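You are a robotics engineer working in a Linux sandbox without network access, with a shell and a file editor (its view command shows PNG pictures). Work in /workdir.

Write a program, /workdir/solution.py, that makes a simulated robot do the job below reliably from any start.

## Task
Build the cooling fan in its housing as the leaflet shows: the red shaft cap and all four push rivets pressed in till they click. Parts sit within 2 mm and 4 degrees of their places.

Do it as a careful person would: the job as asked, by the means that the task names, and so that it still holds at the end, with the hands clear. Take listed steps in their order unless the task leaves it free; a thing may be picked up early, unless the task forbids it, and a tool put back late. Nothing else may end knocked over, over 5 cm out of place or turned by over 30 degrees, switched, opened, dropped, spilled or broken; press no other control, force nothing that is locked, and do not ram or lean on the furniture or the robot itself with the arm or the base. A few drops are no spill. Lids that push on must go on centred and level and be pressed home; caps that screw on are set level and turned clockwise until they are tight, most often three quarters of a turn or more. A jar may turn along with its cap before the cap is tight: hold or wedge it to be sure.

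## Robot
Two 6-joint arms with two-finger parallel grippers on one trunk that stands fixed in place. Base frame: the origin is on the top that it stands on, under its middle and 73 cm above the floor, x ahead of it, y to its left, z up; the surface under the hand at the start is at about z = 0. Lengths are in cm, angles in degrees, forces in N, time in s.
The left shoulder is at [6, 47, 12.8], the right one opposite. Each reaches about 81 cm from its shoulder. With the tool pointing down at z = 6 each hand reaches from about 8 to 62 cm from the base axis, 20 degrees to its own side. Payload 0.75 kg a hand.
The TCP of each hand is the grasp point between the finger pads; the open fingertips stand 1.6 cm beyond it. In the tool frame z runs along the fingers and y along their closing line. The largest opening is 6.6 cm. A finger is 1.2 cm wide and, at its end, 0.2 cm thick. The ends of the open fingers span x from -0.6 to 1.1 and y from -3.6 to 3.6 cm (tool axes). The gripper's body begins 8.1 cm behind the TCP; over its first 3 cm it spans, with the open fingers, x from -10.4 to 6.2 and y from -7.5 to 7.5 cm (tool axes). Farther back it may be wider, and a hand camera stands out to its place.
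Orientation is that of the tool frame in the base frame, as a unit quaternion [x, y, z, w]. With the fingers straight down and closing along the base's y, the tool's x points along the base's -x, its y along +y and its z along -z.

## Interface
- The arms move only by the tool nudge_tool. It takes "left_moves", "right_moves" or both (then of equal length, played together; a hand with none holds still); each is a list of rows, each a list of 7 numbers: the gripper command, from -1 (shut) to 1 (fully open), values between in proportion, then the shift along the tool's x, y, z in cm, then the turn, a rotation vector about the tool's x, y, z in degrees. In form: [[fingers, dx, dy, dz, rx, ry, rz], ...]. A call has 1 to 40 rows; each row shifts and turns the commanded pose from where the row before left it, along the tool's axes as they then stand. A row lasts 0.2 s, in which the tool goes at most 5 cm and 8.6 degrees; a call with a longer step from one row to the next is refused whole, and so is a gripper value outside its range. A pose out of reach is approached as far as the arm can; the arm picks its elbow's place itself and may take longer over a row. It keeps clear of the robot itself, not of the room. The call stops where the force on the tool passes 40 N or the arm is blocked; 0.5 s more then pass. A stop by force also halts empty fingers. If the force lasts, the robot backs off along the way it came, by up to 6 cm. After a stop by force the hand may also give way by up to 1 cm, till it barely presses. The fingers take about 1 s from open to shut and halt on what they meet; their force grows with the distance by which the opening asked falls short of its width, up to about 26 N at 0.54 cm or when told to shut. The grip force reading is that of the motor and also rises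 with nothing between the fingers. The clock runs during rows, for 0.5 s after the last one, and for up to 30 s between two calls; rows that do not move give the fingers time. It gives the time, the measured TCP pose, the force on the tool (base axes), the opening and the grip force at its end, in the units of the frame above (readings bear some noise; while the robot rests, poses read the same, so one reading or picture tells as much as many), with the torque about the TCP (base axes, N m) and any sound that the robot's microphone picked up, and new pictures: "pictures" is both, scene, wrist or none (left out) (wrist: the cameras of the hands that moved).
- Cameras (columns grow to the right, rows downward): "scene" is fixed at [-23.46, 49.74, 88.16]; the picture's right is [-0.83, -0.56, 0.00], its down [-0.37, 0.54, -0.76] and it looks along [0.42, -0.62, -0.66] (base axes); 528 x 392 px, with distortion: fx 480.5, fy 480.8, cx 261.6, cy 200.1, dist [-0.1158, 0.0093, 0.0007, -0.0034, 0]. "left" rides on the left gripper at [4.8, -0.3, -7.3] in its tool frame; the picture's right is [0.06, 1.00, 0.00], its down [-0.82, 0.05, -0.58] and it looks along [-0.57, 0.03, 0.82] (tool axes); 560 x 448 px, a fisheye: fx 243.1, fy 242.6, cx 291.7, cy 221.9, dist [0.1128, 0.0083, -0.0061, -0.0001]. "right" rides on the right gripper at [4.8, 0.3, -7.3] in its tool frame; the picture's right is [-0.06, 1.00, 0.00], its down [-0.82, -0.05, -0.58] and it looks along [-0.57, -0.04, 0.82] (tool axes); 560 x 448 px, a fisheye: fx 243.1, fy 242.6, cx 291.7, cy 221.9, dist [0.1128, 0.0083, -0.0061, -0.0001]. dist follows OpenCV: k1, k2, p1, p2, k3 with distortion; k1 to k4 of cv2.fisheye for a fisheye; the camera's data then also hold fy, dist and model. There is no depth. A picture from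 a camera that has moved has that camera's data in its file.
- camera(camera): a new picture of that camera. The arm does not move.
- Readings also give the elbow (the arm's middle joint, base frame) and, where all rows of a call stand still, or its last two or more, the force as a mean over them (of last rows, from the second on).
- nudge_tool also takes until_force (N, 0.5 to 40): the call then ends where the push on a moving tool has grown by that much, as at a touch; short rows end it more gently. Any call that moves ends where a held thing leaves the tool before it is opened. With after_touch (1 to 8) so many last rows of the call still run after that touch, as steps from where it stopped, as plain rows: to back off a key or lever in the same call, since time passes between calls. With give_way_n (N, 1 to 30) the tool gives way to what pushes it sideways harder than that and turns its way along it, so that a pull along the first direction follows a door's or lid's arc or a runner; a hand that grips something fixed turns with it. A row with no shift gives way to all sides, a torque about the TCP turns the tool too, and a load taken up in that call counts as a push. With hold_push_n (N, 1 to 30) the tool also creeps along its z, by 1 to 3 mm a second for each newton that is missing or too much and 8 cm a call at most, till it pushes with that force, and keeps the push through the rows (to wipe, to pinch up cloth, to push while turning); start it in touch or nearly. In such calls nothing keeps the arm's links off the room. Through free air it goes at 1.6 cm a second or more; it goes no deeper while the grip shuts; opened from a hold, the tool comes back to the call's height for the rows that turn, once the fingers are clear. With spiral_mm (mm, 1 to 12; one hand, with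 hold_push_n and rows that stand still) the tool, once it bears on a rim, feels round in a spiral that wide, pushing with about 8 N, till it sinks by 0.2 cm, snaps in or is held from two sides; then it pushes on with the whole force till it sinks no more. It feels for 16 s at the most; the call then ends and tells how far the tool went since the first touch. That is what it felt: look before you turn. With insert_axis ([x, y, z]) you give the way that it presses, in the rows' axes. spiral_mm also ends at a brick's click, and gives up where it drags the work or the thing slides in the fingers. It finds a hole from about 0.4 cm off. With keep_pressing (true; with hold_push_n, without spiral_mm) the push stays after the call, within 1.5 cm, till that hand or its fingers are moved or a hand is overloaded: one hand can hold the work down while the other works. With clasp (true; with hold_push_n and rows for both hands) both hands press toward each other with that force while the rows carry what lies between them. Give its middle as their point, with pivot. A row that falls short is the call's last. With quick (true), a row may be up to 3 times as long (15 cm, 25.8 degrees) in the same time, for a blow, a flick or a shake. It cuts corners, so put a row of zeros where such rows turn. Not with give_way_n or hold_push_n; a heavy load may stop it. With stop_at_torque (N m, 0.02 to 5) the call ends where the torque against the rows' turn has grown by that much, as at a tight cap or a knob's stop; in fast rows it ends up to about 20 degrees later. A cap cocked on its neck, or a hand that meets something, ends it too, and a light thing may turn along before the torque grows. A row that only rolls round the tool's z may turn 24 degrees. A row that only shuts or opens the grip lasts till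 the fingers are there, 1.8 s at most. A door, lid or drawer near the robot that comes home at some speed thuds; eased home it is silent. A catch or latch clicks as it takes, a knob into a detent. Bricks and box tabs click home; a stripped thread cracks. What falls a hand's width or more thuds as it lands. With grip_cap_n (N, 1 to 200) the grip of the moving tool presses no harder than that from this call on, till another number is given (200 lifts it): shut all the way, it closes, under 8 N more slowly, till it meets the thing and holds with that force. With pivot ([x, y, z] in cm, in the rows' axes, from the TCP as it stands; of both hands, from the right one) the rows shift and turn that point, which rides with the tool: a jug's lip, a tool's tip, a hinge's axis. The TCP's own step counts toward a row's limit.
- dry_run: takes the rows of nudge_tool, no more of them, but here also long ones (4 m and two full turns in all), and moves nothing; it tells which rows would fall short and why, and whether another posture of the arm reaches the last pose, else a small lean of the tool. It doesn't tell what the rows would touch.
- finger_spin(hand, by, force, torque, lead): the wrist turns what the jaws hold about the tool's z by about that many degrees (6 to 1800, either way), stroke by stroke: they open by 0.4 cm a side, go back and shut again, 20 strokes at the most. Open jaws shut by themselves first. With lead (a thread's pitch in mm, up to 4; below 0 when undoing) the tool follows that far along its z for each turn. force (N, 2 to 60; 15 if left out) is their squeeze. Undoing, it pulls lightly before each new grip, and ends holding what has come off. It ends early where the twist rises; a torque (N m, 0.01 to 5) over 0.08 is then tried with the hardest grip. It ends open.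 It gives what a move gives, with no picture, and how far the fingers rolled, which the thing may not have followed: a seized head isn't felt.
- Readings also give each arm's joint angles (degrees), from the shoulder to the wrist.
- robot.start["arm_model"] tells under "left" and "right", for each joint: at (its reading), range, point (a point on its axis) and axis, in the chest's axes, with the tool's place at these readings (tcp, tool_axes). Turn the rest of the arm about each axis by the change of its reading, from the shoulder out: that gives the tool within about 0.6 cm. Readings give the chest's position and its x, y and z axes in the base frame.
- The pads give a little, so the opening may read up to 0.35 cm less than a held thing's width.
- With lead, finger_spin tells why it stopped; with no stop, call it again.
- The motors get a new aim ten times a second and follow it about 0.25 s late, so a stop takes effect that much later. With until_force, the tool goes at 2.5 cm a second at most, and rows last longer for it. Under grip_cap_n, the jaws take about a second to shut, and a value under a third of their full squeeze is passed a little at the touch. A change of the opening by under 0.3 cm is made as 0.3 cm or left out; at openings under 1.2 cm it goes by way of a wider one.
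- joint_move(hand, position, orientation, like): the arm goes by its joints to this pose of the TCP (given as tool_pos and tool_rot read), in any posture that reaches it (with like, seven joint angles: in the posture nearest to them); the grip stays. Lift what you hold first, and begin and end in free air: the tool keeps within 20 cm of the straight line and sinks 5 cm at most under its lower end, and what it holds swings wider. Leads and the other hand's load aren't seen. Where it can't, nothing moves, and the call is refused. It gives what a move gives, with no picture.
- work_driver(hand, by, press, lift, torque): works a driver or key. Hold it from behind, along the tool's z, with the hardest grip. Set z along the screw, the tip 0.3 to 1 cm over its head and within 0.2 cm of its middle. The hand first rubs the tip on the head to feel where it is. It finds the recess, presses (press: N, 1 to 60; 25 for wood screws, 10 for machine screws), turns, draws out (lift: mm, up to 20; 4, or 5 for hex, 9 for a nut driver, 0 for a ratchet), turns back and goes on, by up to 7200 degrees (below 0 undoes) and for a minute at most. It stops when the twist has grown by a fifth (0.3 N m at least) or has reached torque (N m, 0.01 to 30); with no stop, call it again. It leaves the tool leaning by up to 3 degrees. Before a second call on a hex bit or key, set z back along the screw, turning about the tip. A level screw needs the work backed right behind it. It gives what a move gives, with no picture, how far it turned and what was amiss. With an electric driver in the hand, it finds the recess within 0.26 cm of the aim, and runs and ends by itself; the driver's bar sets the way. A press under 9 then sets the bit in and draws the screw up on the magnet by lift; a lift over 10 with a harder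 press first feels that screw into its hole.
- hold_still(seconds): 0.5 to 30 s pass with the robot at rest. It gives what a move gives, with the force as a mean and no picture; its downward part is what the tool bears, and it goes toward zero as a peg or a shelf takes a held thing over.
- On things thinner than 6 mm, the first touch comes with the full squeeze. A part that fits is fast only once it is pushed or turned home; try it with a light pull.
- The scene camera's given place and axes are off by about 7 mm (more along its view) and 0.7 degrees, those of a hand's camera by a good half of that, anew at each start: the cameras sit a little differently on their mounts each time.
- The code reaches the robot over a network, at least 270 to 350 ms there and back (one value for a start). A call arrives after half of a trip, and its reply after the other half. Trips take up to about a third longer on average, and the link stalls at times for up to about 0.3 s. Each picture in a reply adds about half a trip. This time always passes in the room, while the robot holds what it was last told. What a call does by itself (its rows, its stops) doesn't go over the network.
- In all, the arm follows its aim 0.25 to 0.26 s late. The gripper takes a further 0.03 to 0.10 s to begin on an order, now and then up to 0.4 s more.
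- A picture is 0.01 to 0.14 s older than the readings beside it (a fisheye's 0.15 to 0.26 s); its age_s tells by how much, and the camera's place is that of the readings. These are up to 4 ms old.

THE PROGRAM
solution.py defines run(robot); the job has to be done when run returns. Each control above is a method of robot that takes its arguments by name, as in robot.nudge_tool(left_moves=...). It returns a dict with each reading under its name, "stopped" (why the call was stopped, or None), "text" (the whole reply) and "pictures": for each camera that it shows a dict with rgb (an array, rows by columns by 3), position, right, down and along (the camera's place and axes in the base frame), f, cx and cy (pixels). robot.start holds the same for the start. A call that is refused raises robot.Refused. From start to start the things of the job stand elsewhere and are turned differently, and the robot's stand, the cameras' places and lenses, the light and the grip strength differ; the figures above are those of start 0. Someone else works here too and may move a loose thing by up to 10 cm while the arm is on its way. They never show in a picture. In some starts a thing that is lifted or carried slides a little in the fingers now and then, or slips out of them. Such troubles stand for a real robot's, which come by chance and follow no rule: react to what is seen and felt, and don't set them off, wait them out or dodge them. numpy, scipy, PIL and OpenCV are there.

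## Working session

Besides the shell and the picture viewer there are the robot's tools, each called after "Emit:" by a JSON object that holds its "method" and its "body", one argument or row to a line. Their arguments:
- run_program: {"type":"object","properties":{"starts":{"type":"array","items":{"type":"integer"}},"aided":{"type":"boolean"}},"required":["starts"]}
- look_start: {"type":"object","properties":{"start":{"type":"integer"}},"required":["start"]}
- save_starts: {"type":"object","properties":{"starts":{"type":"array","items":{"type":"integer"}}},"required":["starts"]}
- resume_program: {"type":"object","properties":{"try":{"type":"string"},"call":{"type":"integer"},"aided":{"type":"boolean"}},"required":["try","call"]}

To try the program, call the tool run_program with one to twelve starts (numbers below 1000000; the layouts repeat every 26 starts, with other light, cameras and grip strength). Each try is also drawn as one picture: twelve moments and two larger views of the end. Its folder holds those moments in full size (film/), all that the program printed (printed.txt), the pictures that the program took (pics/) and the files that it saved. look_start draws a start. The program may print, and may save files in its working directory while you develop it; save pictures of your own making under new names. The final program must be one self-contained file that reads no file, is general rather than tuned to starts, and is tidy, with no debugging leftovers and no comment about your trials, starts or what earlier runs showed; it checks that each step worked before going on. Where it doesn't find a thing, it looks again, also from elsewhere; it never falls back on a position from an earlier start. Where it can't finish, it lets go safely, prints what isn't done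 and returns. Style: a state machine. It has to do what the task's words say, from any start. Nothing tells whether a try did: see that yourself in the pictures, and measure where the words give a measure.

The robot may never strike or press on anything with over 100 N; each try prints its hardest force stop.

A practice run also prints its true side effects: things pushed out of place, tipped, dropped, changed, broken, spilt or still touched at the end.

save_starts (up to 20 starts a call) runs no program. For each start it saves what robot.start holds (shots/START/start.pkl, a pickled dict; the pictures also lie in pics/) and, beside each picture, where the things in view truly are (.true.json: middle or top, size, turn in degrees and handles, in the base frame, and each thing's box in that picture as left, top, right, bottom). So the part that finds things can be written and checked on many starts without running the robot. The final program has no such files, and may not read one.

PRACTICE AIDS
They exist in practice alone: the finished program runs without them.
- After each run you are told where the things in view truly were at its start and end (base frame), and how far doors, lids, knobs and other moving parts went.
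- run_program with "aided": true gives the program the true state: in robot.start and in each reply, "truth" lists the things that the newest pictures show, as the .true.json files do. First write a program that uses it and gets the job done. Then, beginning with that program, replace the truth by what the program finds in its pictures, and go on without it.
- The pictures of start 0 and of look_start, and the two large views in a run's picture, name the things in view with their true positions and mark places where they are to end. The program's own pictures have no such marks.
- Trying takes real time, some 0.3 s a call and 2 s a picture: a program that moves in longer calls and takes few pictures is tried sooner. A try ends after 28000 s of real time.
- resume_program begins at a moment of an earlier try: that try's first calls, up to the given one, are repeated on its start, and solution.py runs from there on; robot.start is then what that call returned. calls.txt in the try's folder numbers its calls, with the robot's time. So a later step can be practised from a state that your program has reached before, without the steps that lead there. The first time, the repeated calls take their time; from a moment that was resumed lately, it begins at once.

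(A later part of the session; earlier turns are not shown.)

```bash
cd /workdir; cat src/80_job.py
```

```text
# ---------------------------------------------------------------------------
# The job, as a state machine
# ---------------------------------------------------------------------------

LOOKOUTS = [(15, 27, -22), (60, 27, -22), (72, 38, 0), (42, 38, 0),     # the arm's swing, its reach, the hand's lean
            (10, 38, 0), (25, 48, 15), (50, 48, 15), (72, 48, 15)]
LOOKOUT_HEIGHT = 22.0
HOVER = 3.0
SIGHTINGS = 9
PATIENCE = 120                              # states that may pass without a part being fitted
SURE = 0.7                                  # the share of matching edges from which a find is beyond doubt
CRAMPED = 5.0                               # the cost of a grip from which it is worth making room
MOST_SLIDE = 4.2
NUDGES = [(0, 0), (0, 0), (0.13, 0), (-0.13, 0), (0, 0.13), (0, -0.13)]


class State(Enum):
    PREPARE = auto()        # move the left hand out of the way
    LEARN_FINGERS = auto()  # find the right hand's fingers in its camera
    SURVEY = auto()         # look over the table and find the housing
    CALIBRATE = auto()      # look at the housing from all round, to learn the arm's errors
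    REVISIT = auto()        # look at the housing closely again
    MAP = auto()            # find the loose parts and whatever is in the way
    CHOOSE = auto()         # take up the leaflet's next step
    SEEK = auto()           # look from all round where a part may have fallen or been moved to
    APPROACH = auto()       # hover over the part and see exactly how it lies
    SLIDE_FAN = auto()      # draw the fan away from a part that has fallen too close to it
    GRASP = auto()
    SET_DOWN = auto()       # lay the part where it can be taken again in a better grip
    CARRY = auto()
    ALIGN = auto()
    INSERT = auto()
    PRESS = auto()          # press the held part until it clicks
    RELEASE = auto()
    CHECK = auto()          # see that the part sits in the fan
    PUSH_HOME = auto()      # press a part that has not clicked with the shut fingertips
    RECOVER = auto()
    FINISH = auto()
    DONE = auto()


class Job:
    def __init__(self, robot):
        self.robot = robot
        self.hand = Hand(robot)
        self.calibration = self.hand.calibration
        self.shoulder = self.hand.arm.shoulder
        self.structure = [post(np.eye(4), 5, 100), post(shift(*self.shoulder[:2]), 11, 10),
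                          Solid(shift(y=self.shoulder[1] - SIDE_ROOM - 50), 500, 50, 100)]
        self.views = []
        self.boards = []
        self.boxes = []
        self.loose = []
        self.fitted = []
        self.empty_holes = list(HOLES)
        self.fan = None                         # the housing's pose
        self.fan_lost = False
        self.slid = np.zeros(3)                 # how far the hand has slid it
        self.slide = None
        self.thing = None                       # the part at hand
        self.grip = None
        self.held = None                        # its pose in the tool frame
        self.seat = None                        # its pose to be, in the housing's frame
        self.goal = None                        # the tool's pose that puts it there
        self.last_seen = None                   # where it was when it got lost
        self.leads = []                         # places where it may be
        self.empty_places = deque(maxlen=8)
        self.failed_grips = deque(maxlen=8)
        self.clicks_before = self.effort = self.rounds = self.tries = self.looks = 0

    def run(self):
        state = State.PREPARE
        while state is not State.DONE:
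            self.effort += 1
            if self.effort > PATIENCE and (self.held is None or state is State.RECOVER):
                state = State.FINISH
            try:
                state = getattr(self, state.name.lower())()
            except (Trouble, self.robot.Refused, ValueError) as trouble:
                print(f"{state.name}: {trouble}")
                state = State.RECOVER

    # ----- what is known -----

    @property
    def part(self):
        return STEPS[len(self.fitted)] if len(self.fitted) < len(STEPS) else None

    @property
    def calibrated(self):
        return len(self.calibration.sightings) >= SIGHTINGS

    @property
    def fan_edges(self):
        return guarded_edges if GUARD in self.fitted else frame_edges if self.fitted else housing_edges

    @property
    def clicked(self):
        return self.hand.clicks > self.clicks_before

    @property
    def holding(self):
        return self.held is not None and self.hand.width > ANY_WIDTH[0]

    @property
    def nose(self):
        """The held part's leading point, in the tool frame."""
        return carry(self.held, Z * self.part.outline[:, 2].min())

    def fan_solids(self):
        if self.fan is None:
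            return []
        if self.fan_lost:
            return [post(self.fan, 19, GUARD_SEAT + KNOB_TOP)]
        cylinders = [(0, 0, SHANK_RADIUS, SHAFT_TOP)]
        cylinders += [(x, y, radius, part.seat + top) for part in self.fitted[:3] for x, y, radius, _, top in part.body]
        cylinders += [(*hole, FLANGE_RADIUS, RIVET_SEAT + HEAD_TOP) for hole in HOLES if hole not in self.empty_holes]
        return [Solid(self.fan, HOUSING_HALF, HOUSING_HALF, HOUSING_TOP, bore=BORE_RADIUS),
                *(post(self.fan @ shift(x, y), radius, top) for x, y, radius, top in cylinders)]

    def solids(self, fan=True):
        """Everything on the table but the part at hand; a leaflet not yet found is put right behind the housing."""
        boards = self.boards or ([] if self.fan is None else [board(shift(self.fan[0, 3] + 8, self.fan[1, 3]))])
        loose = [solid for thing in self.loose if thing is not self.thing for solid in thing.solids()]
        return self.structure + boards + self.boxes + loose + (self.fan_solids() if fan else [])

    def screens(self):
        """The solids that are tall and full enough to hide a part."""
        return self.boards + [box for box in self.boxes if box.top > SLAB_TOP] + self.fan_solids()[:1]

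    def supports(self):
        """The solids that a part may come to lie on."""
        return [solid for solid in self.solids() if solid not in self.structure + self.boards]

    def load(self):
        """Points on the outside of the held part, in the tool frame."""
        return None if self.held is None else carry(self.held, self.part.outline[::2])

    def height_over_goal(self):
        return (carry(self.hand.tool, self.nose) - carry(self.goal, self.nose))[2]

    def seat_of(self, where):
        """The seat that the part stands in at this pose, if any."""
        part, local = self.part, inverse(self.fan) @ where
        angle = min(part.seat_turns, key=lambda angle: abs(wrapped(angle - heading(local[:3, 0]))))
        seat = min((placed(*middle, part.seat, angle) for middle in (HOLES if part is RIVET else [(0, 0)])),
                   key=lambda seat: apart(seat, local))
        off = np.array([apart(seat, local), local[2, 3] - part.seat, angle_between(local[:3, 2], Z)])
        square = part is not GUARD or angle_between(local[:3, 0], seat[:3, 0]) < 2
        return seat if square and (off < part.seating).all() else None

    def is_fitted_rivet(self, where):
        middle = carry(inverse(self.fan) @ where, Z * RIVET.middle)
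        return any(np.linalg.norm(middle - [*hole, RIVET_SEAT + RIVET.middle]) < 0.9
                   for hole in HOLES if hole not in self.empty_holes)

    def note_fitted(self):
        if self.part is RIVET:
            self.empty_holes.remove(tuple(self.seat[:2, 3]))
        self.fitted.append(self.part)
        self.effort, self.leads, self.last_seen = 0, [], None
        return State.CHOOSE

    def note_lost(self, where):
        self.last_seen = where
        self.leads.insert(0, where)
        return State.SEEK

    # ----- moving -----

    def awkwardness(self, tools, opening, solids, wanted, load=None):
        return awkwardness(self.calibration, tools, opening, solids, wanted, load)

    def detour(self, tools):
        return np.nan_to_num(np.linalg.norm(self.calibration.joints(tools) - self.hand.joints, axis=-1)) / 400

    def grip_costs(self, grips):
        """What each grip costs: by its kind, for want of room, and for being like one that has failed."""
        middle = carry(self.thing.pose, Z * self.part.middle)
        solids = [solid for solid in self.solids()      # but for low ones that it lies among, like the blades
                  if solid.distance(middle) > 0.2 or not 0 < solid.top < 3]
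        tools, openings = np.array([grip.tool for grip in grips]), np.array([grip.opening for grip in grips])
        costs = np.array([grip.cost for grip in grips])
        for failed in self.failed_grips:
            costs += 2 * np.exp(-(((tools - failed)[:, :3] * [3, 3, 3, 0.5]) ** 2).sum((1, 2)))
        for opening, height in product(set(openings), (0, HOVER)):
            chosen = openings == opening
            costs[chosen] += self.awkwardness(shift(z=height) @ tools[chosen], opening, solids, 1.0)
        return costs

    def freeing_slide(self, grips, cost):
        """A short slide of the fan that leaves clearly more room for these grips, if there is one."""
        fan, best = self.fan, None
        if not (self.fitted and self.thing.flat and self.fan_solids()[0].distance(self.thing.place[:3, 3]) < 4):
            return None
        walls = carry(fan, np.vstack([HOUSING_FEET[:, POINT], *(np.array([[*hole, 0]]) * 1.15 for hole in HOLES)]) + Z)
        solids = self.solids(fan=False) + self.thing.solids()
        needed = np.minimum([solid.distance(walls).min() - 0.05 for solid in solids], 0.4)
        for angle, length in product(range(-195, -74, 15), (2, 3, 4)):
            step = length * turn(Z * angle)[:3, 0]
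            swept = walls + np.linspace(0, step, 4)[:, None]
            if np.linalg.norm(self.slid + step) < MOST_SLIDE and all(
                    solid.distance(swept).min() > least for solid, least in zip(solids, needed)):
                self.fan = shift(*step) @ fan
                eased = self.grip_costs(grips).min() + length / 4
                cost, best = (eased, step) if eased < cost - (2 if best is None else 0) else (cost, best)
        self.fan = fan
        return best

    def travel(self, tools, costs, avoid=()):
        """Go to the cheapest of these poses that the arm can get to; its index."""
        hand = self.hand
        solids = [*self.solids(), CLUTTER, *avoid, *(self.thing.solids() if self.thing in self.loose else [])]
        for index in np.argsort(costs)[:min(np.isfinite(costs).sum(), 12)]:
            end = self.calibration.joints(tools[index])
            for path in islice(routes(self.calibration, hand.joints, end, hand.opening, solids, self.load()), 2):
                if hand.can_follow(path):
                    hand.follow(path, 2.5)
                    return index
        raise Trouble("there is no clear way to go")

    def go_to_lookout(self, swing, reach, lean):
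        tool = tool_at([reach, 0, LOOKOUT_HEIGHT], 0, lean)
        self.travel([placed(*self.shoulder[:2], 0, swing - less) @ tool for less in (0, 4, 8)], np.arange(3))

    def lift(self, rise=HOVER):
        """Raise the hand straight up, or, at the end of its reach, up and inward."""
        try:
            path = self.hand.line(self.hand.tool, shift(z=rise) @ self.hand.tool)
        except Trouble:
            path = [raised(self.calibration, self.hand.joints, carry(self.hand.tool, TIP)[2] + rise, 0.8)]
        self.hand.follow(np.array(path), 1.0)

    def close_on(self, grip):
        """Go down into a grip and shut the fingers; the tool's pose as they began to shut."""
        hand, target = self.hand, grip.tool
        if hand.opening != grip.opening:
            hand.grip(grip.opening)
        hand.settle(shift(z=1.4) @ target, aside=0.1, upright=0.3)
        for height in (0.8, 0.3):
            hand.glide(shift(z=height) @ target)
            if (carry(hand.tool, TIP) - carry(target, TIP))[2] > height + 0.35 and hand.support > 5:
                raise Trouble("the fingers have met something on their way down")
        hand.settle(target, aside=0.08, upright=0.1, tries=3)
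        tool = hand.tool
        hand.grip(0)
        if not grip.widths[0] < hand.width < grip.widths[1]:
            hand.grip(grip.opening)
            raise Trouble("the fingers have missed their hold")
        return tool

    def let_down(self, goal, heights):
        """Lower the held part by steps, but not on once it has met something."""
        self.goal = goal
        for height in heights:
            self.hand.glide(shift(z=height) @ goal, free=False)
            if self.clicked or self.height_over_goal() > height + 0.4:
                break

    def press_until_click(self, point, forces):
        start = self.hand.aim
        for force in forces:
            if self.clicked:
                break
            self.hand.bear(start, force, point)
        self.hand.bear(start, 0, point)

    # ----- looking -----

    def look_wide(self):
        if self.hand.opening != FULL_OPENING:
            self.hand.grip(FULL_OPENING)
        self.views.append(self.hand.look())
        return self.views[-1]

    def look_round(self, place):
        """Views of a place, each from a posture as unlike the earlier ones as the arm allows."""
        self.rounds += 1
        tools = np.array([tool_at([*place[:2, 3], 2.5], yaw + 7 * self.rounds, lean) @ shift(*TIP - [1.5, 0, 10.5])
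                          for yaw in range(0, 360, 20) for lean in (-35, -20, 0, 20, 35)])
        costs = self.awkwardness(tools, FULL_OPENING, self.solids() + [CLUTTER], 3)
        postures = np.nan_to_num(self.calibration.joints(tools)) * [1, 1, 1, 1.5, 1, 0.6]
        novelty, visited = 100 - np.abs(postures[:, [3, 5]]).sum(1), []
        while np.isfinite(costs).any():
            visited.append(postures[self.travel(tools, costs - novelty / 25, [post(levelled(place), 9, 8)])])
            novelty = np.linalg.norm(postures[:, None] - visited, axis=2).min(1)
            yield self.look_wide()

    def look_over(self, place):
        """Views that between them show all round a place, behind the housing's walls too."""
        self.rounds += 1
        place, steps = placed(*place[:2, 3], 0, 7 * self.rounds), np.arange(-9, 9.1, 0.75)
        points = carry(place, lattice(steps, steps, [0.6, 2.8, 4.4, 5.6]))
        points = points[np.abs(drop(points, self.supports()) - 0.6) < 0.35]
        tools = place @ np.array([tool_at([x, y, 11], yaw, lean) for x, y, yaw, lean
                                  in product(steps[::6], steps[::6], range(0, 360, 30), (-35, -15, 10))])
        costs = self.awkwardness(tools, FULL_OPENING, self.solids() + [CLUTTER], 3)
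        tools, costs = tools[np.isfinite(costs)], costs[np.isfinite(costs)]
        if not len(tools):
            return
        view, shown = self.calibration.place(copy(self.views[0])), []
        eyes = (tools @ self.calibration.mount)[:, :3, 3]
< truncated lines 305-386 >
... self.fan) if place is not None] + fresh[:2]

    def sees_seated(self, view):
        """Whether a view shows the part in its seat."""
        part, seat = self.part, self.fan @ self.seat
        fit = search([view], part.seated_edges, [seat], 6, (0.3, 0.3, 0.3, 2, 2, 5), (3, 2, 2))
        if part is ROTOR:       # in its seat it covers the motor's red coils
            hub = view.indices(view.project(carry(seat, ring(1.5, HUB_TOP, 36, 0)[:, POINT])))
            if np.percentile(view.channels[RED][hub], 90) > 0.08:
                return False
        return fit.good(0.45 if part.small else 0.65, 10) and self.seat_of(fit.pose) is not None

    # ----- the states -----

    def prepare(self):
        if self.robot.start["left_tool_pos"][1] < 30:
            self.robot.joint_move(hand="left", position=[35, 40, 26], orientation=[0, 1, 0, 0])
        self.hand.take_aim()
        return State.LEARN_FINGERS

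    def learn_fingers(self):
        self.tries += 1
        self.go_to_lookout((13, 64, 47, 30)[self.tries % 4], 36, -5)
        views = []
        for opening in (1.6, 3.3, 4.9, FULL_OPENING):
            self.hand.grip(opening)
            views.insert(0, self.hand.look())
        return State.SURVEY if self.calibration.learn_fingers(views) else State.LEARN_FINGERS

    def survey(self):
        self.views, self.thing = [], None
        for swing, reach, lean in LOOKOUTS:
            self.go_to_lookout(swing - (0, 7, 3, 11)[self.rounds % 4], reach - (0, 0, 3)[self.rounds % 3], lean)
            self.look_wide()
        found = self.find_fan(self.views)
        if self.calibrated:
            return State.REVISIT
        self.rounds += not found
        return State.CALIBRATE if found else State.SURVEY

    def calibrate(self):
        for view in islice(self.look_round(self.fan), 2 * SIGHTINGS):
            rough = len(self.calibration.sightings) < 2
            heights, angles, window = ((0, -1.5, 1.5), range(-8, 9, 4), 50) if rough else ((0,), (-2, 0, 2), 20)
            guesses = [self.fan @ placed(0, 0, z, angle) for z, angle in product(heights, angles)]
            fit = search([view], self.fan_edges, guesses, window, (2, 2, 2, 4, 4, 6), (6, 4, 3, 2, 2))
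            if not fit.good(0.6, 80):
                break
            self.fan = self.calibration.add_sighting(view, fit)
            if self.calibrated:
                return State.MAP
        return State.SURVEY

    def revisit(self):
        self.find_fan(list(islice(self.look_round(self.fan), 4)))
        return State.SURVEY if self.fan_lost else State.MAP

    def map(self):
        views = [self.calibration.place(view) for view in self.views]
        self.boards = self.boards or Plan(views, self.shoulder).boards()
        height = RIVET_SEAT + HEAD_TOP if GUARD in self.fitted else HOUSING_TOP
        conceal(views, [Solid(self.fan, HOUSING_HALF, HOUSING_HALF, height), *self.boards])
        plan = Plan(views, self.shoulder)
        self.loose, self.boxes = [], []
        for part in (ROTOR, GUARD):
            self.loose += self.find_loose(part, plan, views)[:1]
        ears = [post(thing.place, 8.4, 3) for thing in self.loose if thing.part is GUARD]
        self.boxes = plan.boxes(self.solids() + ears + [post(self.fan, BORE_RADIUS, 3)])
        conceal(views, [box for box in self.boxes if box.top > SLAB_TOP])
        plan = Plan(views, self.shoulder)
        for part in (CAP, RIVET):
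            self.loose += self.find_loose(part, plan, views)
        self.leads = self.hunches(plan)
        return State.CHOOSE

    def choose(self):
        if self.part is None:
            return State.FINISH
        self.thing = next((thing for thing in self.loose if thing.part is self.part), None)
        self.looks = 0
        return State.APPROACH if self.thing is not None else State.SEEK if self.leads else State.SURVEY

    def seek(self):
        part, lead = self.part, self.leads.pop(0)
        self.thing = None
        views = list(islice(self.look_over(lead), 7))
        if views and apart(lead, self.fan) < SWEEP_RADIUS:
            self.find_fan(views)
        fits = hunt(part, views, lead[:2, 3], self.screens(), self.supports()) if views else []
        things = [Thing(part, fit.pose, fit.share) for fit in fits
                  if fit.good(0.55, 50) and not self.is_fitted_rivet(fit.pose)][:STEPS[len(self.fitted):].count(part)]
        if not things:
            self.empty_places.append(lead)
            return State.CHOOSE
        for thing in things:
            self.thing, self.seat, self.clicks_before = thing, self.seat_of(thing.pose), self.hand.clicks
            if self.seat is not None:
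                return State.PUSH_HOME if part.small else self.note_fitted()
        others = [other for other in self.loose
                  if other.part is not part or all(apart(other.place, new.place) > 1.5 for new in things)]
        self.loose = sorted(things + others, key=lambda thing: thing.share < SURE)
        return State.CHOOSE

    def approach(self):
        thing, part, hand = self.thing, self.part, self.hand
        if self.looks and part is RIVET and thing.flat and thing.tilt == part.tilts[0]:
            self.grip = LEANING_GRIP.at(thing.place)
            if self.grip_costs([self.grip])[0] < 1.35:
                self.travel([shift(z=2) @ self.grip.tool], [0])
                return State.GRASP
        grips = thing.grips()
        hovers = np.array([shift(z=HOVER) @ grip.tool for grip in grips])
        costs = self.grip_costs(grips) + self.detour(hovers)
        if part is not RIVET:
            seats = np.array([self.fan @ placed(0, 0, part.seat + part.lifts[0], angle) for angle in part.seat_turns])
            costs += [strain(self.calibration.joints(seats @ inverse(thing.pose) @ grip.tool)).min() if grip.fits else 0
                      for grip in grips]
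        if costs.min() > CRAMPED:
            self.slide = self.freeing_slide(grips, costs.min())
            if self.slide is not None:
                return State.SLIDE_FAN
        if not np.isfinite(costs).any():
            print(f"APPROACH: there is no room to take the {part.name}")
            self.loose.remove(thing)
            return State.CHOOSE
        if not self.looks:
            hand.grip(grips[np.argmin(costs)].opening)
        before = hand.tool
        self.grip = grips[self.travel(hovers, costs)]
        way = difference(hand.tool, before)
        if self.looks > 2 or (self.looks and np.linalg.norm(way[:3]) < 1.2 and np.linalg.norm(way[3:]) < 20):
            return State.GRASP
        fit = thing.sight(hand.look())
        if not fit.good(0.55, 25):
            self.loose.remove(thing)
            self.empty_places.append(thing.place)
            self.failed_grips.append(self.grip.tool)
            return self.note_lost(thing.place) if thing.share > SURE else State.CHOOSE
        thing.put(fit.pose, settle=thing.flat)
        thing.share = max(thing.share, fit.share)
        self.looks += 1
        return State.APPROACH

    def slide_fan(self):
        hand, handle = self.hand, GUARD if GUARD in self.fitted else ROTOR
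        grips = [grip.at(self.fan @ shift(z=handle.seat)) for grip in handle.grips if grip.fits]
        tools, step = np.array([grip.tool for grip in grips]), shift(*self.slide)
        costs = np.array([grip.cost for grip in grips]) + self.detour(tools)
        for where in (shift(z=HOVER), step):
            costs += self.awkwardness(where @ tools, handle.release, self.solids(fan=False), 1)
        self.slid += self.slide
        hand.grip(handle.release)
        grip = grips[self.travel(shift(z=HOVER) @ tools, costs)]
        self.close_on(replace(grip, opening=handle.release))
        hand.glide(step @ shift(z=-0.1) @ hand.tool, 0.6, free=False)
        self.fan = step @ self.fan
        hand.grip(handle.release)
        self.lift()
        return self.note_lost(self.thing.place)

    def grasp(self):
        hand, thing = self.hand, self.thing
        self.failed_grips.append(self.grip.tool)
        self.loose.remove(thing)
        held = inverse(self.close_on(self.grip)) @ thing.pose
        self.failed_grips.pop()
        self.held = shift(y=-carry(held, Z * self.part.middle)[1]) @ held
        self.seat, self.leads, self.tries, self.clicks_before = None, [], 0, hand.clicks
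        self.lift()
        if not self.grip.fits:
            return State.SET_DOWN
        if self.part is not RIVET and not self.fit_held(hand.look()):
            raise Trouble(f"the {self.part.name} is not seen in the fingers")
        return State.CARRY

    def set_down(self):
        hand, part, solids = self.hand, self.part, self.solids()
        places = np.array([placed(x, y, 0, yaw)
                           for x, y, yaw in product(range(14, 45, 3), range(-42, -5, 3), range(0, 360, 20))])
        tools = places @ (part.rest if self.grip.lie is None else self.grip.lie) @ inverse(self.held)
        costs = self.awkwardness(tools, self.grip.opening, solids, 3, self.load()) + self.detour(tools)
        costs += np.linalg.norm(places[:, :2, 3] - hand.tool[:2, 3], axis=1) / 100
        if part is RIVET:
            costs += self.awkwardness(places @ LEANING_GRIP.tool, LEANING_GRIP.opening, solids, 3)
        self.seat = None
        self.let_down(tools[self.travel(shift(z=2) @ tools, costs)], (0.4, 0.1, -0.1))
        self.thing.put(hand.tool @ self.held, settle=True)
        hand.grip(self.grip.opening)
        self.held = None
        self.loose.insert(0, self.thing)
        self.lift()
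        return State.SURVEY if self.fan_lost else State.CHOOSE

    def carry(self):
        part, middle = self.part, (0, 0)
        if part is RIVET:
            middle = max(self.empty_holes, key=lambda hole: apart(self.fan @ shift(*hole), shift(*self.shoulder)))
        seats = np.array([placed(*middle, part.seat, angle) for angle in part.seat_turns])
        tools, solids = self.fan @ seats @ inverse(self.held), self.solids(fan=part is RIVET)
        seat_costs = self.awkwardness(shift(z=0.4) @ tools, self.hand.width + 0.3, solids, 0.25 if part is RIVET else 1)
        backs = (4, 2, 0) if part is GUARD else (0,)            # the guard hides the housing unless it is held back
        above = np.array([shift(*Z * (part.lifts[0] + 1.5) - back * unit(tool[:3, 0] * [1, 1, 0])) @ tool
                          for back in backs for tool in tools])
        costs = np.concatenate([seat_costs - back / 4 for back in backs])
        costs += self.awkwardness(above, part.release, solids, 1) + self.detour(above)
        self.seat = seats[self.travel(above, costs) % len(seats)]
        return State.ALIGN

    def align(self):
        for lift in self.part.lifts:
            view = self.hand.look()
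            seen = self.fit_held(view)
            fit = self.fit_fan(view, self.fan_edges)
            if fit.missed > max(fit.matched, 4):
                self.fan_lost = True
                raise Trouble("the housing is not where it was")
            if not seen:
                raise Trouble(f"the {self.part.name} is not seen in the fingers")
            self.fan = levelled(fit.pose)
            self.goal = shift(*NUDGES[self.tries % len(NUDGES)]) @ fit.pose @ self.seat @ inverse(self.held)
            self.hand.settle(shift(z=lift) @ self.goal, self.nose)
        return State.INSERT

    def insert(self):
        part = self.part
        self.let_down(self.goal, part.steps)
        if self.clicked or self.height_over_goal() < part.slack:
            return State.PRESS if part.small else State.RELEASE
        self.tries += 1
        self.hand.glide(shift(z=part.lifts[0]) @ self.goal, free=False)
        return State.ALIGN if self.tries < len(NUDGES) else State.SET_DOWN

    def press(self):
        self.press_until_click(self.nose, (3, 6, 9, 12, 15, 19, 23))
        return State.RELEASE

    def release(self):
        self.hand.grip(self.part.release)
        self.held = None
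        self.lift()
        return State.CHECK

    def check(self):
        view = self.hand.look()
        fit = self.fit_fan(view, outer_edges if self.part is GUARD else self.fan_edges)
        if fit.good(0.5, 25):
            self.fan = fit.pose
        seen, self.fan = self.sees_seated(view), levelled(self.fan)
        if self.clicked if self.part.small else seen:
            return self.note_fitted()
        print(f"CHECK: the {self.part.name} is not home")
        return State.PUSH_HOME if seen else self.note_lost(self.fan @ self.seat)

    def push_home(self):
        top = carry(self.fan @ self.seat, Z * self.part.outline[:, 2].max())
        options = np.array(list(product(range(0, 360, 15), (0, 8, -8))))
        tools = np.array([tool_at(top, yaw, lean) for yaw, lean in options])
        costs = self.awkwardness(tools, 0, self.solids(fan=False), 1) + self.detour(tools) + np.abs(options[:, 1]) / 8
        self.hand.grip(0)
        target = tools[self.travel(shift(z=HOVER) @ tools, costs)]
        self.hand.settle(shift(z=1.3) @ target)
        for height in (0.8, 0.5, 0.2, -0.1):
            self.hand.glide(shift(z=height) @ target, free=False)
            if (carry(self.hand.tool, TIP) - top)[2] > height + 0.2 and self.hand.support > 5:
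                break
        self.press_until_click(TIP, (4, 8, 12, 16, 20, 25, 30))
        self.lift()
        self.hand.grip(self.part.release)
        if not self.clicked:
            print(f"PUSH_HOME: the {self.part.name} does not click")
            return self.note_lost(self.fan @ self.seat)
        return State.CHECK

    def recover(self):
        hand = self.hand
        hand.grip(hand.opening if hand.opening or self.held is not None else min(hand.width + 1.2, FULL_OPENING))
        if self.held is not None and self.seat is not None and self.clicked:
            return State.RELEASE
        lost = None if self.thing is None or self.holding else self.thing.place
        if self.held is not None and not self.holding:
            lost, self.held = hand.tool @ self.held, None
        height = carry(hand.tool, TIP)[2]
        if height < 10:
            self.lift(2 if self.holding else 11 - height)
        hand.take_aim()
        if self.calibration.finger_fit is None:
            return State.LEARN_FINGERS
        if self.holding:
            return State.SET_DOWN
        return State.SURVEY if lost is None or self.fan_lost else self.note_lost(lost)

    def finish(self):
        try:
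            if self.holding:
                self.set_down()
            self.go_to_lookout(*LOOKOUTS[4])
        except (Trouble, self.robot.Refused) as trouble:
            print(f"FINISH: {trouble}")
        missing = [part.name for part in (ROTOR, CAP, GUARD) if part not in self.fitted]
        missing += [f"{len(self.empty_holes)} of the {len(HOLES)} push rivets"] * bool(self.empty_holes)
        print("Not fitted: " + ", ".join(missing) + "." if missing else "The fan is built.")
        return State.DONE


def run(robot):
    Job(robot).run()
```

```bash
cd /workdir; sed -n 300,390p src/80_job.py
```

```text
        tools, costs = tools[np.isfinite(costs)], costs[np.isfinite(costs)]
        if not len(tools):
            return
        view, shown = self.calibration.place(copy(self.views[0])), []
        eyes = (tools @ self.calibration.mount)[:, :3, 3]
        for tool, eye in zip(tools, eyes):
            view.camera = tool @ self.calibration.mount
            nearness = np.minimum(20 / np.linalg.norm(points - eye, axis=1), 1)
            shown.append(in_sight(view, points, self.screens()) * nearness ** 3)
        shown = np.array(shown)
        worth = np.exp(-((points - place[:3, 3])[:, :2] ** 2).sum(1) / 100) / (shown.mean(0) + 0.05)
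        while True:
            gains = shown @ worth
            best = self.travel(tools, costs - 8 * gains / (gains.max() + 1e-9), [post(place, 12, 7)])
            worth *= 1 - 0.5 * shown[best]
            costs += 4 * np.exp(-((eyes - eyes[best]) ** 2).sum(1) / 16)
            yield self.look_wide()

    def find_fan(self, views):
        """Search the views for the housing, by whatever has been put into it last."""
        feature, radius, around, z = (("blueness", 5.0, 7.5, 4.5) if GUARD in self.fitted else
                                      ("darkness", 4.5, 6.5, 2.5) if self.fitted else ("redness", 2.2, 3.5, 0.8))
        plan = Plan(views, self.shoulder, z)
        spots = plan.spots(getattr(plan, feature), radius, around, self.structure, 8)
        count, window, spread = 1, 30, (2, 2, 2, 4, 4, 10)
        if self.calibrated:
            spots, count, window, spread = [self.fan[:2, 3], *spots], 2, 16, (1, 1, 0.15, 0.5, 0.5, 10)
        before = 0 if self.fan is None else heading(self.fan[:3, 0])
        fits = [search(best_views(views, np.r_[spot, 3], count), self.fan_edges,
                       [placed(*spot, 0, before + angle) for angle in range(-42, 46, 6)],
                       window, spread, (6, 4, 3, 2, 2)) for spot in spots]
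        fits = [fit for fit in fits if fit.good(0.6, 80)]
        if fits:
            self.fan, self.fan_lost = levelled(max(fits, key=lambda fit: fit.merit).pose), False
        return bool(fits)

    def fit_fan(self, view, model):
        """The fan's pose near where it was last seen; it takes many edges to show that it has shifted."""
        guesses = [self.fan @ turn(Z * angle) for angle in (-2, 0, 2)]
        stayed, shifted = (fit_pose([view], model, start, (0.2, 0.2, 0.1, 0.25, 0.25, 0.7), (3, 2, 2), self.fan)
                           for start in (self.fan, *best_guesses(view, model, guesses, 10, 1)))
        return shifted if shifted.matched > stayed.matched + 10 else stayed

    def fit_held(self, view):
        """See how the part sits in the fingers, and mask it in the view; False if it is not seen there."""
        part, unmasked = self.part, self.part is RIVET
        axes = shift(*self.held[:3, 3]) @ turn(Y * np.degrees(np.arctan2(self.held[0, 2], self.held[2, 2])))
        camera, expected = inverse(axes) @ self.calibration.mount, inverse(axes) @ self.held
        starts = [expected, *best_guesses(view, part.held_edges, [expected], 12, 1, camera, unmasked)]
        fit = max((fit_pose([view], part.held_edges, start, part.play, (4, 3, 2, 2), expected, [camera], unmasked)
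                   for start in starts), key=lambda fit: fit.matched)
        seen = self.holding and fit.good(0.45, 9)
        if seen:
            self.held = axes @ fit.pose
        if part is GUARD:
            blue = view.channels[BLUE] > 0.12 * (view.channels[GREY] + 0.3)
            view.hidden = view.hidden | ndimage.binary_dilation(blue, np.ones((5, 5)))
        else:
            pixels = view.pixels(carry(inverse(self.calibration.mount), self.load()))
            view.cover(cv2.convexHull(pixels.astype(np.float32))[:, 0], 2)
        return seen

    def find_loose(self, part, plan, views):
        """Whatever looks like this part on the table, the likeliest first."""
        if part is not RIVET and part in self.fitted:
            return []
        feature, radius, around = part.spot
        solids, fits, things = self.solids(), [], []
        for spot in plan.spots(getattr(plan, feature), radius, around, solids, 12 if part is RIVET else 3):
            pair = best_views(views, np.r_[spot, 0.6], 2)
            fits += ([locate(part, [view], placed(*spot), 5) for view in pair] if part.small else
                     [locate(part, pair, placed(*spot), 16)])
        for fit in sorted(fits, key=lambda fit: -fit.share * min(fit.matched, 35)):
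            doubt = 0.2 * sum(apart(fit.pose, place) < 1.5 for place in self.empty_places)
            thing = Thing(part, fit.pose, fit.share - doubt)
            if (thing.share > 0.55 and fit.matched >= 20
                    and all(apart(thing.place, other.place) > 2.2 for other in things)
                    and all(solid.distance(thing.place[:3, 3]) > 0 for solid in solids)):
                things.append(thing)
        return sorted(things, key=lambda thing: -thing.share)

    def hunches(self, plan):
        """Places that deserve a closer look if the part is not among the loose things."""
        feature, radius, around = self.part.spot
        spots = [placed(*spot) for spot in plan.spots(getattr(plan, feature), radius, around, self.solids(), 12)]
        fresh = [spot for spot in spots if all(apart(spot, place) > 5 for place in self.empty_places)]
        return [place for place in (self.last_seen, self.fan) if place is not None] + fresh[:2]

    def sees_seated(self, view):
        """Whether a view shows the part in its seat."""
        part, seat = self.part, self.fan @ self.seat
```

```bash
cd /workdir; cat src/75_parts.py src/70_plan.py
```

```text
# ---------------------------------------------------------------------------
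# The loose parts: how each is recognised, held and fitted
# ---------------------------------------------------------------------------

ANY_WIDTH = (0.25, 2.4)
LEANS = range(-30, 51, 10)


@dataclass(frozen=True, eq=False)
class Grip:
    tool: np.ndarray                    # the tool's pose
    opening: float
    widths: tuple                       # between which the fingers read when they hold the part
    cost: float = 0.0
    fits: bool = True                   # whether the part can be put into the fan in this grip
    lie: Optional[np.ndarray] = None    # the pose in which it lays the part down, if that is not its rest

    def at(self, frame):
        return replace(self, tool=frame @ self.tool)


@dataclass(frozen=True, eq=False)
class Part:
    name: str
    edges: Callable                     # its edge model
    body: tuple                         # (x, y, radius, low, high) of the cylinders that stand for it
    middle: float                       # the height on its axis by which it is tracked
    tilts: tuple                        # in which it can lie on the table; the first is its rest
    spins: Sequence                     # turns about its axis that look different
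    spot: tuple                         # the plan's feature that sets it off, its radius and that of its surround
    mark: Mark
    grips: Sequence                     # for the part at rest over the origin
    held_edges: Callable                # what is seen of it in the hand
    play: tuple                         # how far it may lie from where it is expected in the hand
    seated_edges: Callable              # what is seen of it in the fan
    seat: float                         # the height of its underside in the finished fan
    seat_turns: Sequence                # the turns in which it fits there
    lifts: tuple                        # heights over the seat at which it is lined up
    steps: tuple                        # heights over the seat by which it is let down
    slack: float                        # the height over the seat under which it has gone in
    release: float                      # the opening that lets go of it in the fan
    seating: tuple                      # how far aside, how high and how tilted it may look when it is in its seat
    small: bool = False                 # the small parts tumble when they fall, and click when they are home

    @cached_property
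    def cylinders(self):
        return [np.vstack([ring(radius, z, 24, 0, centre=(x, y))[:, POINT] for z in ends])
                for x, y, radius, *ends in self.body]

    @cached_property
    def outline(self):
        return np.vstack(self.cylinders)

    @cached_property
    def rest(self):
        return self.lying(self.tilts[0])

    def lying(self, tilt):
        """Its pose on the plane z = 0, with its middle over the origin and its top tilted toward -x."""
        tilted = turn(Y * -tilt) @ shift(z=-self.middle)
        return shift(z=-carry(tilted, self.outline)[:, 2].min()) @ tilted

    def poses(self, tilt):
        """The ways in which it can lie like that, turned about the vertical and about its own axis."""
        directions = range(0, 360, 15 if self.small else 45) if 0 < tilt < 180 else (0,)
        lie = self.lying(tilt)
        return [turn(Z * direction) @ lie @ turn(Z * spin) for direction, spin in product(directions, self.spins)]


def round_grips(height, opening, width):
    """Grips across an upright round part; the steeply leaning ones only serve to fetch it from beside the robot."""
    return [Grip(tool_at([0, 0, height + max(abs(lean) - 24, 0) / 150], yaw, lean), opening,
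                 (width - 0.35, width + 0.35), (lean / 20) ** 2, fits=abs(lean) <= 24)
            for yaw, lean in product(range(0, 360, 15), (0, 8, 16, 24, 32, 40, 48, -8, -16, -24, -32))]


def tip_depth(height, opening, lean, roll=0):
    """How far the fingertips can go beyond a point at this height without touching the ground."""
    low = TIP_HALF_WIDTH * np.sin(np.radians(abs(lean))) + opening / 2 * np.sin(np.radians(abs(roll)))
    return (height - 0.12 - low) / np.cos(np.radians(lean))


def rivet_grips():
    """Grips that fetch a rivet out of a narrow place: across its head or its flange, or from end to end."""
    kinds = [(0, 0, 2.2, (-15, 0, 15), 0.0), (0, 0, 2.5, (-30, 30), 0.6), (0, 0, 2.5, (-45, 45), 1.0),
             (0.5, 0, 2.2, (-15, 0, 15), 0.4), *((0.59, y, 2.9, (90,), 1.2 + abs(y)) for y in (0, 0.2, -0.2))]
    grips = []
    for x, y, opening, yaws, cost in kinds:
        for yaw, back, lean, roll in product(yaws, (0, 180), LEANS, (0, 7, 14, -7, -14)):
            depth = tip_depth(FLANGE_RADIUS, opening, lean, roll)
            if depth > (0.28 if yaw == 90 else 0.2):
                tool = tool_at([x, y, FLANGE_RADIUS], yaw + back, lean, roll) @ shift(z=depth)
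                grips.append(Grip(tool, opening, ANY_WIDTH, cost + (lean / 25) ** 2 + (roll / 12) ** 2, fits=False))
    return grips


def righting_grips(part, tilt):
    """Grips on a small part that has tumbled; by leaning the other way the hand lays it nearer to its rest."""
    lying = part.lying(tilt)
    middle = carry(lying, Z * part.middle)
    lays = np.array([tool_at([0, 0, 0], 0, lean) for lean in LEANS])
    left_over = max(abs(tilt - part.tilts[0]) - 90, 0)      # a quarter turn is the most that one grip can do
    grips = []
    for yaw, lean, roll, aside in product(range(0, 360, 15), LEANS, (0, 10, -10), (0, 0.3, -0.3)):
        tool = tool_at(middle, yaw, lean, roll) @ shift(aside)
        across = carry(inverse(tool) @ lying, part.outline)[:, 1]
        opening = 0.3 * round((np.ptp(across) + 1) / 0.3)
        depth = min(tip_depth(carry(tool, TIP)[2], opening, lean, roll), 0.35)
        if depth < -0.05:
            continue
        tool = tool @ shift(0, (across.min() + across.max()) / 2, depth)
        held = inverse(tool) @ lying
        short = np.abs(np.degrees(np.arccos(np.clip((lays @ held)[:, 2, 2], -1, 1))) - part.tilts[0]) - left_over
        costs = 2.5 * (1 - np.exp(-(short / 35) ** 2)) + (np.array(LEANS) / 70) ** 2
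        lay = lays[costs.argmin()]
        laid = lay @ held
        lowest = min(carry(laid, part.outline)[:, 2].min(), -0.12 - TIP_HALF_WIDTH * abs(lay[2, 0]))
        askew = min(held[1, 2] ** 2, 1 - held[1, 2] ** 2)
        cost = costs.min() + 9 * askew + (lean / 70) ** 2 + (roll / 12) ** 2 + 2 * abs(aside)
        grips.append(Grip(tool, opening, ANY_WIDTH, cost, False, placed(0, 0, -lowest, -heading(-laid[:3, 2])) @ laid))
    return grips


LEANING_GRIP = Grip(tool_at([0.07, 0, 0.58], 0, 54), 2.2, (1.0, 1.45))     # from behind a rivet's head
HOLES = [(HOLE_OFFSET * x, HOLE_OFFSET * y) for x, y in product((1, -1), repeat=2)]

ROTOR = Part(
    name="rotor", edges=rotor_edges, body=((0, 0, ROTOR_RADIUS, 0, BLADE_TOP), (0, 0, HUB_RADIUS, 0, HUB_TOP)),
    middle=HUB_TOP, tilts=(0,), spins=range(-25, 26, 5), spot=("darkness", 4.5, 6.5),
    mark=Mark(HUB_RADIUS, 0, GREY, 0.15, 6),
    grips=round_grips(1.8, 5.6, 4.08), held_edges=rotor_edges, play=(0.3, 0.1, 0.3, 2, 4, 2),
    seated_edges=hub_edges, seat=ROTOR_SEAT, seat_turns=range(0, 360, 15),
    lifts=(4.1, 3.6), steps=(3.1, 2.7, 2.2, 1.0, 0.4, 0.0, -0.25), slack=0.45, release=5.2,
    seating=(0.4, 0.3, 3))
CAP = Part(
    name="shaft cap", edges=cap_edges, body=((0, 0, CAP_RADIUS, 0, CAP_TOP),),
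    middle=CAP_TOP / 2, tilts=(0, 90, 180), spins=(0,), spot=("redness", 0.7, 1.5),
    mark=Mark(CAP_RADIUS, -1, RED, 0.42, 1.8, 0.15),
    grips=round_grips(0.35, 2.6, 1.5), held_edges=cap_edges, play=(0.2, 0.1, 0.1, 0.5, 1.5, 0.1),
    seated_edges=cap_edges, seat=CAP_SEAT, seat_turns=range(0, 360, 15),
    lifts=(1.5, 1.05), steps=(0.7, 0.35, 0.1), slack=0.45, release=2.6,
    seating=(0.4, 0.75, 20), small=True)
GUARD = Part(
    name="finger guard", edges=guard_edges,
    body=((0, 0, GUARD_RADIUS, 0, GUARD_TOP), (0, 0, KNOB_RADIUS, 0, KNOB_TOP),
          *((x, y, 1.0, 0, EAR_TOP) for x, y in HOLES)),
    middle=KNOB_TOP, tilts=(0,), spins=range(-44, 45, 4), spot=("blueness", 5.0, 7.5),
    mark=Mark(KNOB_RADIUS, -1, BLUE, 0.15, 6),
    grips=round_grips(1.95, 5.0, 3.16), held_edges=guard_edges, play=(0.3, 0.1, 0.3, 2, 4, 2),
    seated_edges=guard_edges, seat=GUARD_SEAT, seat_turns=range(0, 360, 90),
    lifts=(1.8, 1.3), steps=(0.9, 0.6, 0.3, 0.0, -0.3), slack=0.25, release=4.4,
    seating=(0.2, 0.12, 1.2))
RIVET = Part(
    name="push rivet", edges=rivet_edges,
    body=((0, 0, FLANGE_RADIUS, 0, HEAD_TOP), (0, 0, SHANK_RADIUS, -SHANK_LENGTH, 0)),
    middle=HEAD_TOP / 2, tilts=(90, 180), spins=(0,), spot=("gleam", 0.5, 1.3),
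    mark=Mark(HEAD_RADIUS, -1, CREAM, 0.33, 2.1, 0.45),
    grips=rivet_grips(), held_edges=head_edges, play=(0.3, 0.2, 0.01, 0.01, 0.01, 0.01),
    seated_edges=head_edges, seat=RIVET_SEAT, seat_turns=range(0, 360, 4),
    lifts=(1.9, 1.5), steps=(1.1, 0.8, 0.5, 0.2, -0.1), slack=0.85, release=1.9,
    seating=(0.4, 1.15, 20), small=True)
STEPS = [ROTOR, CAP, GUARD] + [RIVET] * len(HOLES)


class Thing:
    """A loose part: flat on the table or, after a fall, in any pose."""

    def __init__(self, part, where, share=1.0):
        self.part = part
        self.share = share
        self.put(where)

    def put(self, where, settle=False):
        """Note its pose; with settle, the pose on the table that it will fall into from there."""
        part, middle = self.part, carry(where, Z * self.part.middle)
        tilt = angle_between(where[:3, 2], Z)
        stable = min(part.tilts, key=lambda other: abs(other - tilt))
        height = middle[2] - carry(part.lying(stable), Z * part.middle)[2]
        self.flat = settle or (height < 0.4 and abs(tilt - stable) < (15 if part.small else 3))
        self.tilt = stable if self.flat else tilt
        lie = part.lying(self.tilt)
        ground = np.clip(height, -0.12, 0.12) if self.flat else middle[2] - carry(lie, Z * part.middle)[2]
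        self.place = placed(*middle[:2], ground, heading(-where[:3, 2] if 0 < self.tilt < 180 else where[:3, 0]))
        self.pose = self.place @ lie if self.flat or part.small else where

    def solids(self):
        found = []
        for cylinder in self.part.cylinders:
            points = carry(inverse(self.place) @ self.pose, cylinder)
            low, high = points.min(0), points.max(0)
            half = (high - low)[:2] / 2
            rounding = half.min() * max(abs(self.pose[2, 2]), 0.3)
            found.append(Solid(self.place @ shift(*low[:2] + half), *half, high[2], rounding))
        return found

    def grips(self):
        if self.part.small and abs(self.tilt - self.part.tilts[0]) > 15:
            return [grip.at(self.place) for grip in righting_grips(self.part, self.tilt)]
        frame = self.pose @ inverse(self.part.rest)
        return [grip.at(frame) for grip in self.part.grips]

    def sight(self, view):
        """Its fit in a view from near by."""
        if self.flat:
            return locate(self.part, [view], self.place, 16)
        return search([view], self.part.edges, [self.pose], 16, (1, 1, 0.1, 3, 3, 3))


def locate(part, views, place, window):
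    """The best fit of a part that lies flat on the table near a place."""
    reaches = (4, 3, 2, 2) if window > 5 else (3, 2, 2)
    fits = [search(views, part.edges, [place @ lie for lie in part.poses(tilt)], window,
                   (1, 1, 0.12, 0.7, 0.7, 12), reaches) for tilt in part.tilts]
    return max(fits, key=lambda fit: fit.merit)


def hunt(part, views, centre, screens, supports):
    """Fits of the parts of one kind that lie near a centre in any pose, the best first."""
    poses = [pose(lie[:3, :3]) @ shift(z=-part.middle)
             for tilt in (range(0, 181, 20) if part.small else (0, 12, 24, 38)) for lie in part.poses(tilt)]
    fits = []
    for point in sweep(views, part.mark, centre, screens, supports)[:8]:
        clear = [view for view in best_views(views, point, len(views)) if in_sight(view, point, screens)][:6]
        if len(clear) < 2:
            continue
        for window in (10, 4):
            fit = search(clear, part.edges, [shift(*point) @ guess for guess in poses], window,
                         (0.5, 0.5, 0.5, 15, 15, 15), (6, 4, 3, 2, 2))
            point = carry(fit.pose, Z * part.middle)
        if point[2] < part.middle + 1:
            flat = locate(part, clear, placed(*point[:2]), 8)
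            fit = flat if flat.share > fit.share - 0.12 else fit
        if all(solid.distance(carry(fit.pose, Z * part.middle)) > 0.25 for solid in screens):
            fits.append(fit)
    return sorted(fits, key=lambda fit: -fit.share)


# ---------------------------------------------------------------------------
# Finding things on the table
# ---------------------------------------------------------------------------

CELL = 0.15
PLAN_XS = np.arange(-6, 62, CELL)
PLAN_YS = np.arange(-57, 55, CELL)
REACH = 72.0
BOARD_WIDTH = 42.0
BOARD_HEIGHT = 29.7
BOARD_SLOPE = 63.4
SLAB_TOP = 1.6
PAD_LOAD_TOP = 5.4
SWEEP_RADIUS = 11.0
SWEEP_HEIGHTS = np.arange(0.6, 8.3, 0.35)


@dataclass(frozen=True)
class Mark:
    """The round outline by which a part is picked out, however it lies."""
    radius: float
    sign: int
    channel: int
    clearness: float                    # the least share of it that shows
    height: float                       # the most by which its middle stands over what the part lies on
    tint: float = -1.0                  # the channel's least value in its middle


def overlook(view, points):
    """How well a view shows points: best from near by and straight above."""
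    ray = view.camera[:3, 3] - points
    distance = np.linalg.norm(ray, axis=-1)
    return (np.maximum(ray[..., 2], 0) / distance) ** 12 * (25 / distance) ** 4


def best_views(views, point, count):
    around = point + lattice([-0.9, 0, 0.9], [-0.9, 0, 0.9], [0])
    return sorted(views, key=lambda view: -overlook(view, point) * view.sees(around).mean() ** 8)[:count]


def conceal(views, solids):
    """Mark what the solids hide in the views."""
    for view, solid in product(views, solids):
        corners = solid.corners()
        points = np.linspace(corners[:, None], corners[None], 9).reshape(-1, 3)
        pixels = np.clip(view.project(points), -300, 900).astype(np.float32)
        view.cover(cv2.convexHull(pixels)[:, 0], 1)


def blurred(image, width):
    return cv2.GaussianBlur(image, (0, 0), width / CELL)


def cell_position(row, column):
    return np.array([PLAN_XS[0] + CELL * row, PLAN_YS[0] + CELL * column])


class Plan:
    """The table from above, pieced together from views."""

    def __init__(self, views, shoulder, z=0.6):
        self.grid = np.stack(np.broadcast_arrays(PLAN_XS[:, None], PLAN_YS[None, :], z), -1)
        self.in_reach = np.linalg.norm(self.grid[..., :2] - shoulder[:2], axis=-1) < REACH
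        total, weight = 0, 0
        for view in views:
            colour, clear = view.plan(self.grid)
            share = clear * overlook(view, self.grid)
            total, weight = total + colour * share[..., None], weight + share
        self.seen = weight > 1e-7
        colour = np.where(self.seen[..., None], total / np.maximum(weight, 1e-7)[..., None], 1).astype(np.float32)
        red, green, blue = np.moveaxis(colour, -1, 0)
        level = colour.mean(-1)
        self.darkness = -np.log(level + 0.1)
        self.gleam = cv2.morphologyEx(blurred(np.log(colour.min(-1) + 0.1), 0.12), cv2.MORPH_TOPHAT,
                                      cv2.getStructuringElement(cv2.MORPH_ELLIPSE, (int(1.5 / CELL) | 1,) * 2))
        self.blueness = (blue - red) / (level + 0.3)
        self.redness = (red - np.maximum(green, blue)) / (level + 0.3)

    def outside(self, solids, margin):
        """Cells that were seen and lie clear of the solids."""
        clear = self.seen.copy()
        for solid in solids:
            clear &= solid.distance(self.grid) > margin
        return clear

    def spots(self, feature, radius, around, solids, count):
        """Places where a feature, over a disc, most exceeds its values on a circle round it."""
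        soft = blurred(feature, 0.15 * around)
        angles = np.radians(np.arange(0, 360, 30))
        steps = np.round(around / CELL * np.c_[np.cos(angles), np.sin(angles)]).astype(int)
        surround = np.sort([np.roll(soft, step, (0, 1)) for step in steps], axis=0)[-4]
        score = np.where(self.outside(solids, 0.0) & self.in_reach, blurred(feature, radius / 2) - surround, 0)
        peaks = np.argwhere((score == ndimage.maximum_filter(score, int(2 * around / CELL))) & (score > 0.04))
        return [cell_position(*peak) for peak in sorted(peaks, key=lambda peak: -score[tuple(peak)])[:count]]

    def boards(self):
        """The leaflets, by their lower edges: long straight steps from the table up to warm white paper."""
        paper = blurred(np.clip(-self.blueness, -0.1, 0.1) * 4 - np.clip(self.darkness, -0.5, 0.1), 0.2)
        reach = int(0.45 / CELL)
        step = np.tanh((np.roll(paper, -reach, 0) - np.roll(paper, reach, 0)) / 0.25)
        step *= ndimage.minimum_filter(self.seen, 4 * reach)
        found = []
        for _ in range(2):
            options = []
            for slant in np.tan(np.radians(np.arange(-14, 14.1, 0.5))):
                shear = np.array([[1, 0, 0], [-slant, 1, slant * len(PLAN_YS) / 2]])
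                sheared = cv2.warpAffine(step, shear, step.shape[::-1], flags=cv2.INTER_LINEAR | cv2.WARP_INVERSE_MAP)
                score = ndimage.uniform_filter1d(sheared - 0.3, int(BOARD_WIDTH / CELL), axis=1, mode="constant", cval=-0.3)
                row, column = np.unravel_index(score.argmax(), score.shape)
                options.append((score.max(), *cell_position(shear[1] @ [column, row, 1], column), slant))
            score, x, y, slant = max(options)
            if score < 0:
                break
            found.append(board(placed(x - 0.3, y, 0, np.degrees(np.arctan(slant)))))
            step[:, np.abs(PLAN_YS - y) < BOARD_WIDTH / 2 + 1] = 0
        return found

    def boxes(self, solids):
        """Solids round the slate-grey racks and pads, and round what may stand on the wide ones."""
        clear = self.outside(solids, 0.8)
        ground = cv2.resize(ndimage.percentile_filter(self.darkness[::10, ::10], 30, size=19), self.darkness.shape[::-1])
        tint = blurred(self.blueness, 0.2)
        slate = clear & (self.darkness > ground + 0.27) & (tint > np.median(tint[clear & self.in_reach]) + 0.027)
        slate = slate.astype(np.uint8)
        for operation, size in ((cv2.MORPH_OPEN, 0.7), (cv2.MORPH_CLOSE, 4.0), (cv2.MORPH_OPEN, 2.2)):
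            slate = cv2.morphologyEx(slate, operation, np.ones((int(size / CELL) | 1,) * 2))
        found = []
        for outline in cv2.findContours(slate, cv2.RETR_EXTERNAL, cv2.CHAIN_APPROX_SIMPLE)[0]:
            middle, size, angle = cv2.minAreaRect(outline[..., ::-1].copy())
            where, half = placed(*cell_position(*middle), 0, angle), np.array(size) * CELL / 2
            if half.max() > 2.5:
                found.append(Solid(where, *half - 0.1, SLAB_TOP))
            if half.min() > 3:
                found.append(Solid(where, *half - 1.1, PAD_LOAD_TOP))
        return found


def board(foot):
    """A leaflet that leans back from its lower edge."""
    return Solid(foot @ turn(Y * -BOARD_SLOPE) @ shift(BOARD_HEIGHT / 2), BOARD_HEIGHT / 2, BOARD_WIDTH / 2, 0)


def search(views, model, guesses, window, spread, reaches=(4, 3, 2, 2)):
    """The best fit near any of the guessed poses."""
    starts = [start for view in views[:3] for start in best_guesses(view, model, guesses, window)]
    fits = [fit_pose(views, model, start, spread, reaches, stray=0.01 if len(views) == 1 else 1.5) for start in starts]
    return max(fits, key=lambda fit: fit.merit)


def in_sight(view, points, screens):
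    """Which points neither the fingers nor any of these solids hide."""
    return view.sees(points) & ~np.any([solid.blocks(view.camera[:3, 3], points) for solid in screens], axis=0)


def drop(points, supports):
    """How far points are from the table or from the nearest of these solids."""
    return np.min([points[..., 2], *(solid.distance(points) for solid in supports)], axis=0)


def sweep(views, mark, centre, screens, supports):
    """The points in space near a centre round which the views show a part's mark, the clearest first."""
    steps = np.arange(-SWEEP_RADIUS - mark.radius, SWEEP_RADIUS + mark.radius, CELL)
    grid = np.stack(np.meshgrid(centre[0] + steps, centre[1] + steps, SWEEP_HEIGHTS, indexing="ij"), -1)
    votes, voters, tint = 0, 0, 0
    for view in views:
        index, clear = view.indices(view.project(grid)), in_sight(view, grid, screens)
        image = view.channels[mark.channel] / ndimage.gaussian_filter(0.3 + 0.7 * view.channels[GREY], 3)
        image = ndimage.gaussian_filter(ndimage.gaussian_filter(image, 1)[index], (0.6, 0.6, 0))
        slope_x, slope_y = np.gradient(image, axis=(0, 1))
        tint += clear * (ndimage.gaussian_filter(view.channels[mark.channel], 2)[index] - mark.tint)
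        for x, y, _ in ring(1, 0, 16, 0)[:, POINT].tolist():
            across, along = slope_x * x + slope_y * y, slope_x * y - slope_y * x
            vote = mark.sign * across if mark.sign else np.abs(across) - np.abs(along)
            back = -round(mark.radius * x / CELL), -round(mark.radius * y / CELL)
            votes += np.roll(clear * vote / np.hypot(np.hypot(across, along), 0.04), back, (0, 1))
            voters += np.roll(clear, back, (0, 1))
    score = votes / (voters + 24) * (tint > 0) * (drop(grid, supports) < mark.height)
    best = score.max(2)
    peaks = np.argwhere((best == ndimage.maximum_filter(best, int(1.6 / CELL))) & (best > mark.clearness))
    peaks = sorted(map(tuple, peaks), key=lambda peak: -best[peak])
    return [grid[peak][score[peak].argmax()] for peak in peaks]
```

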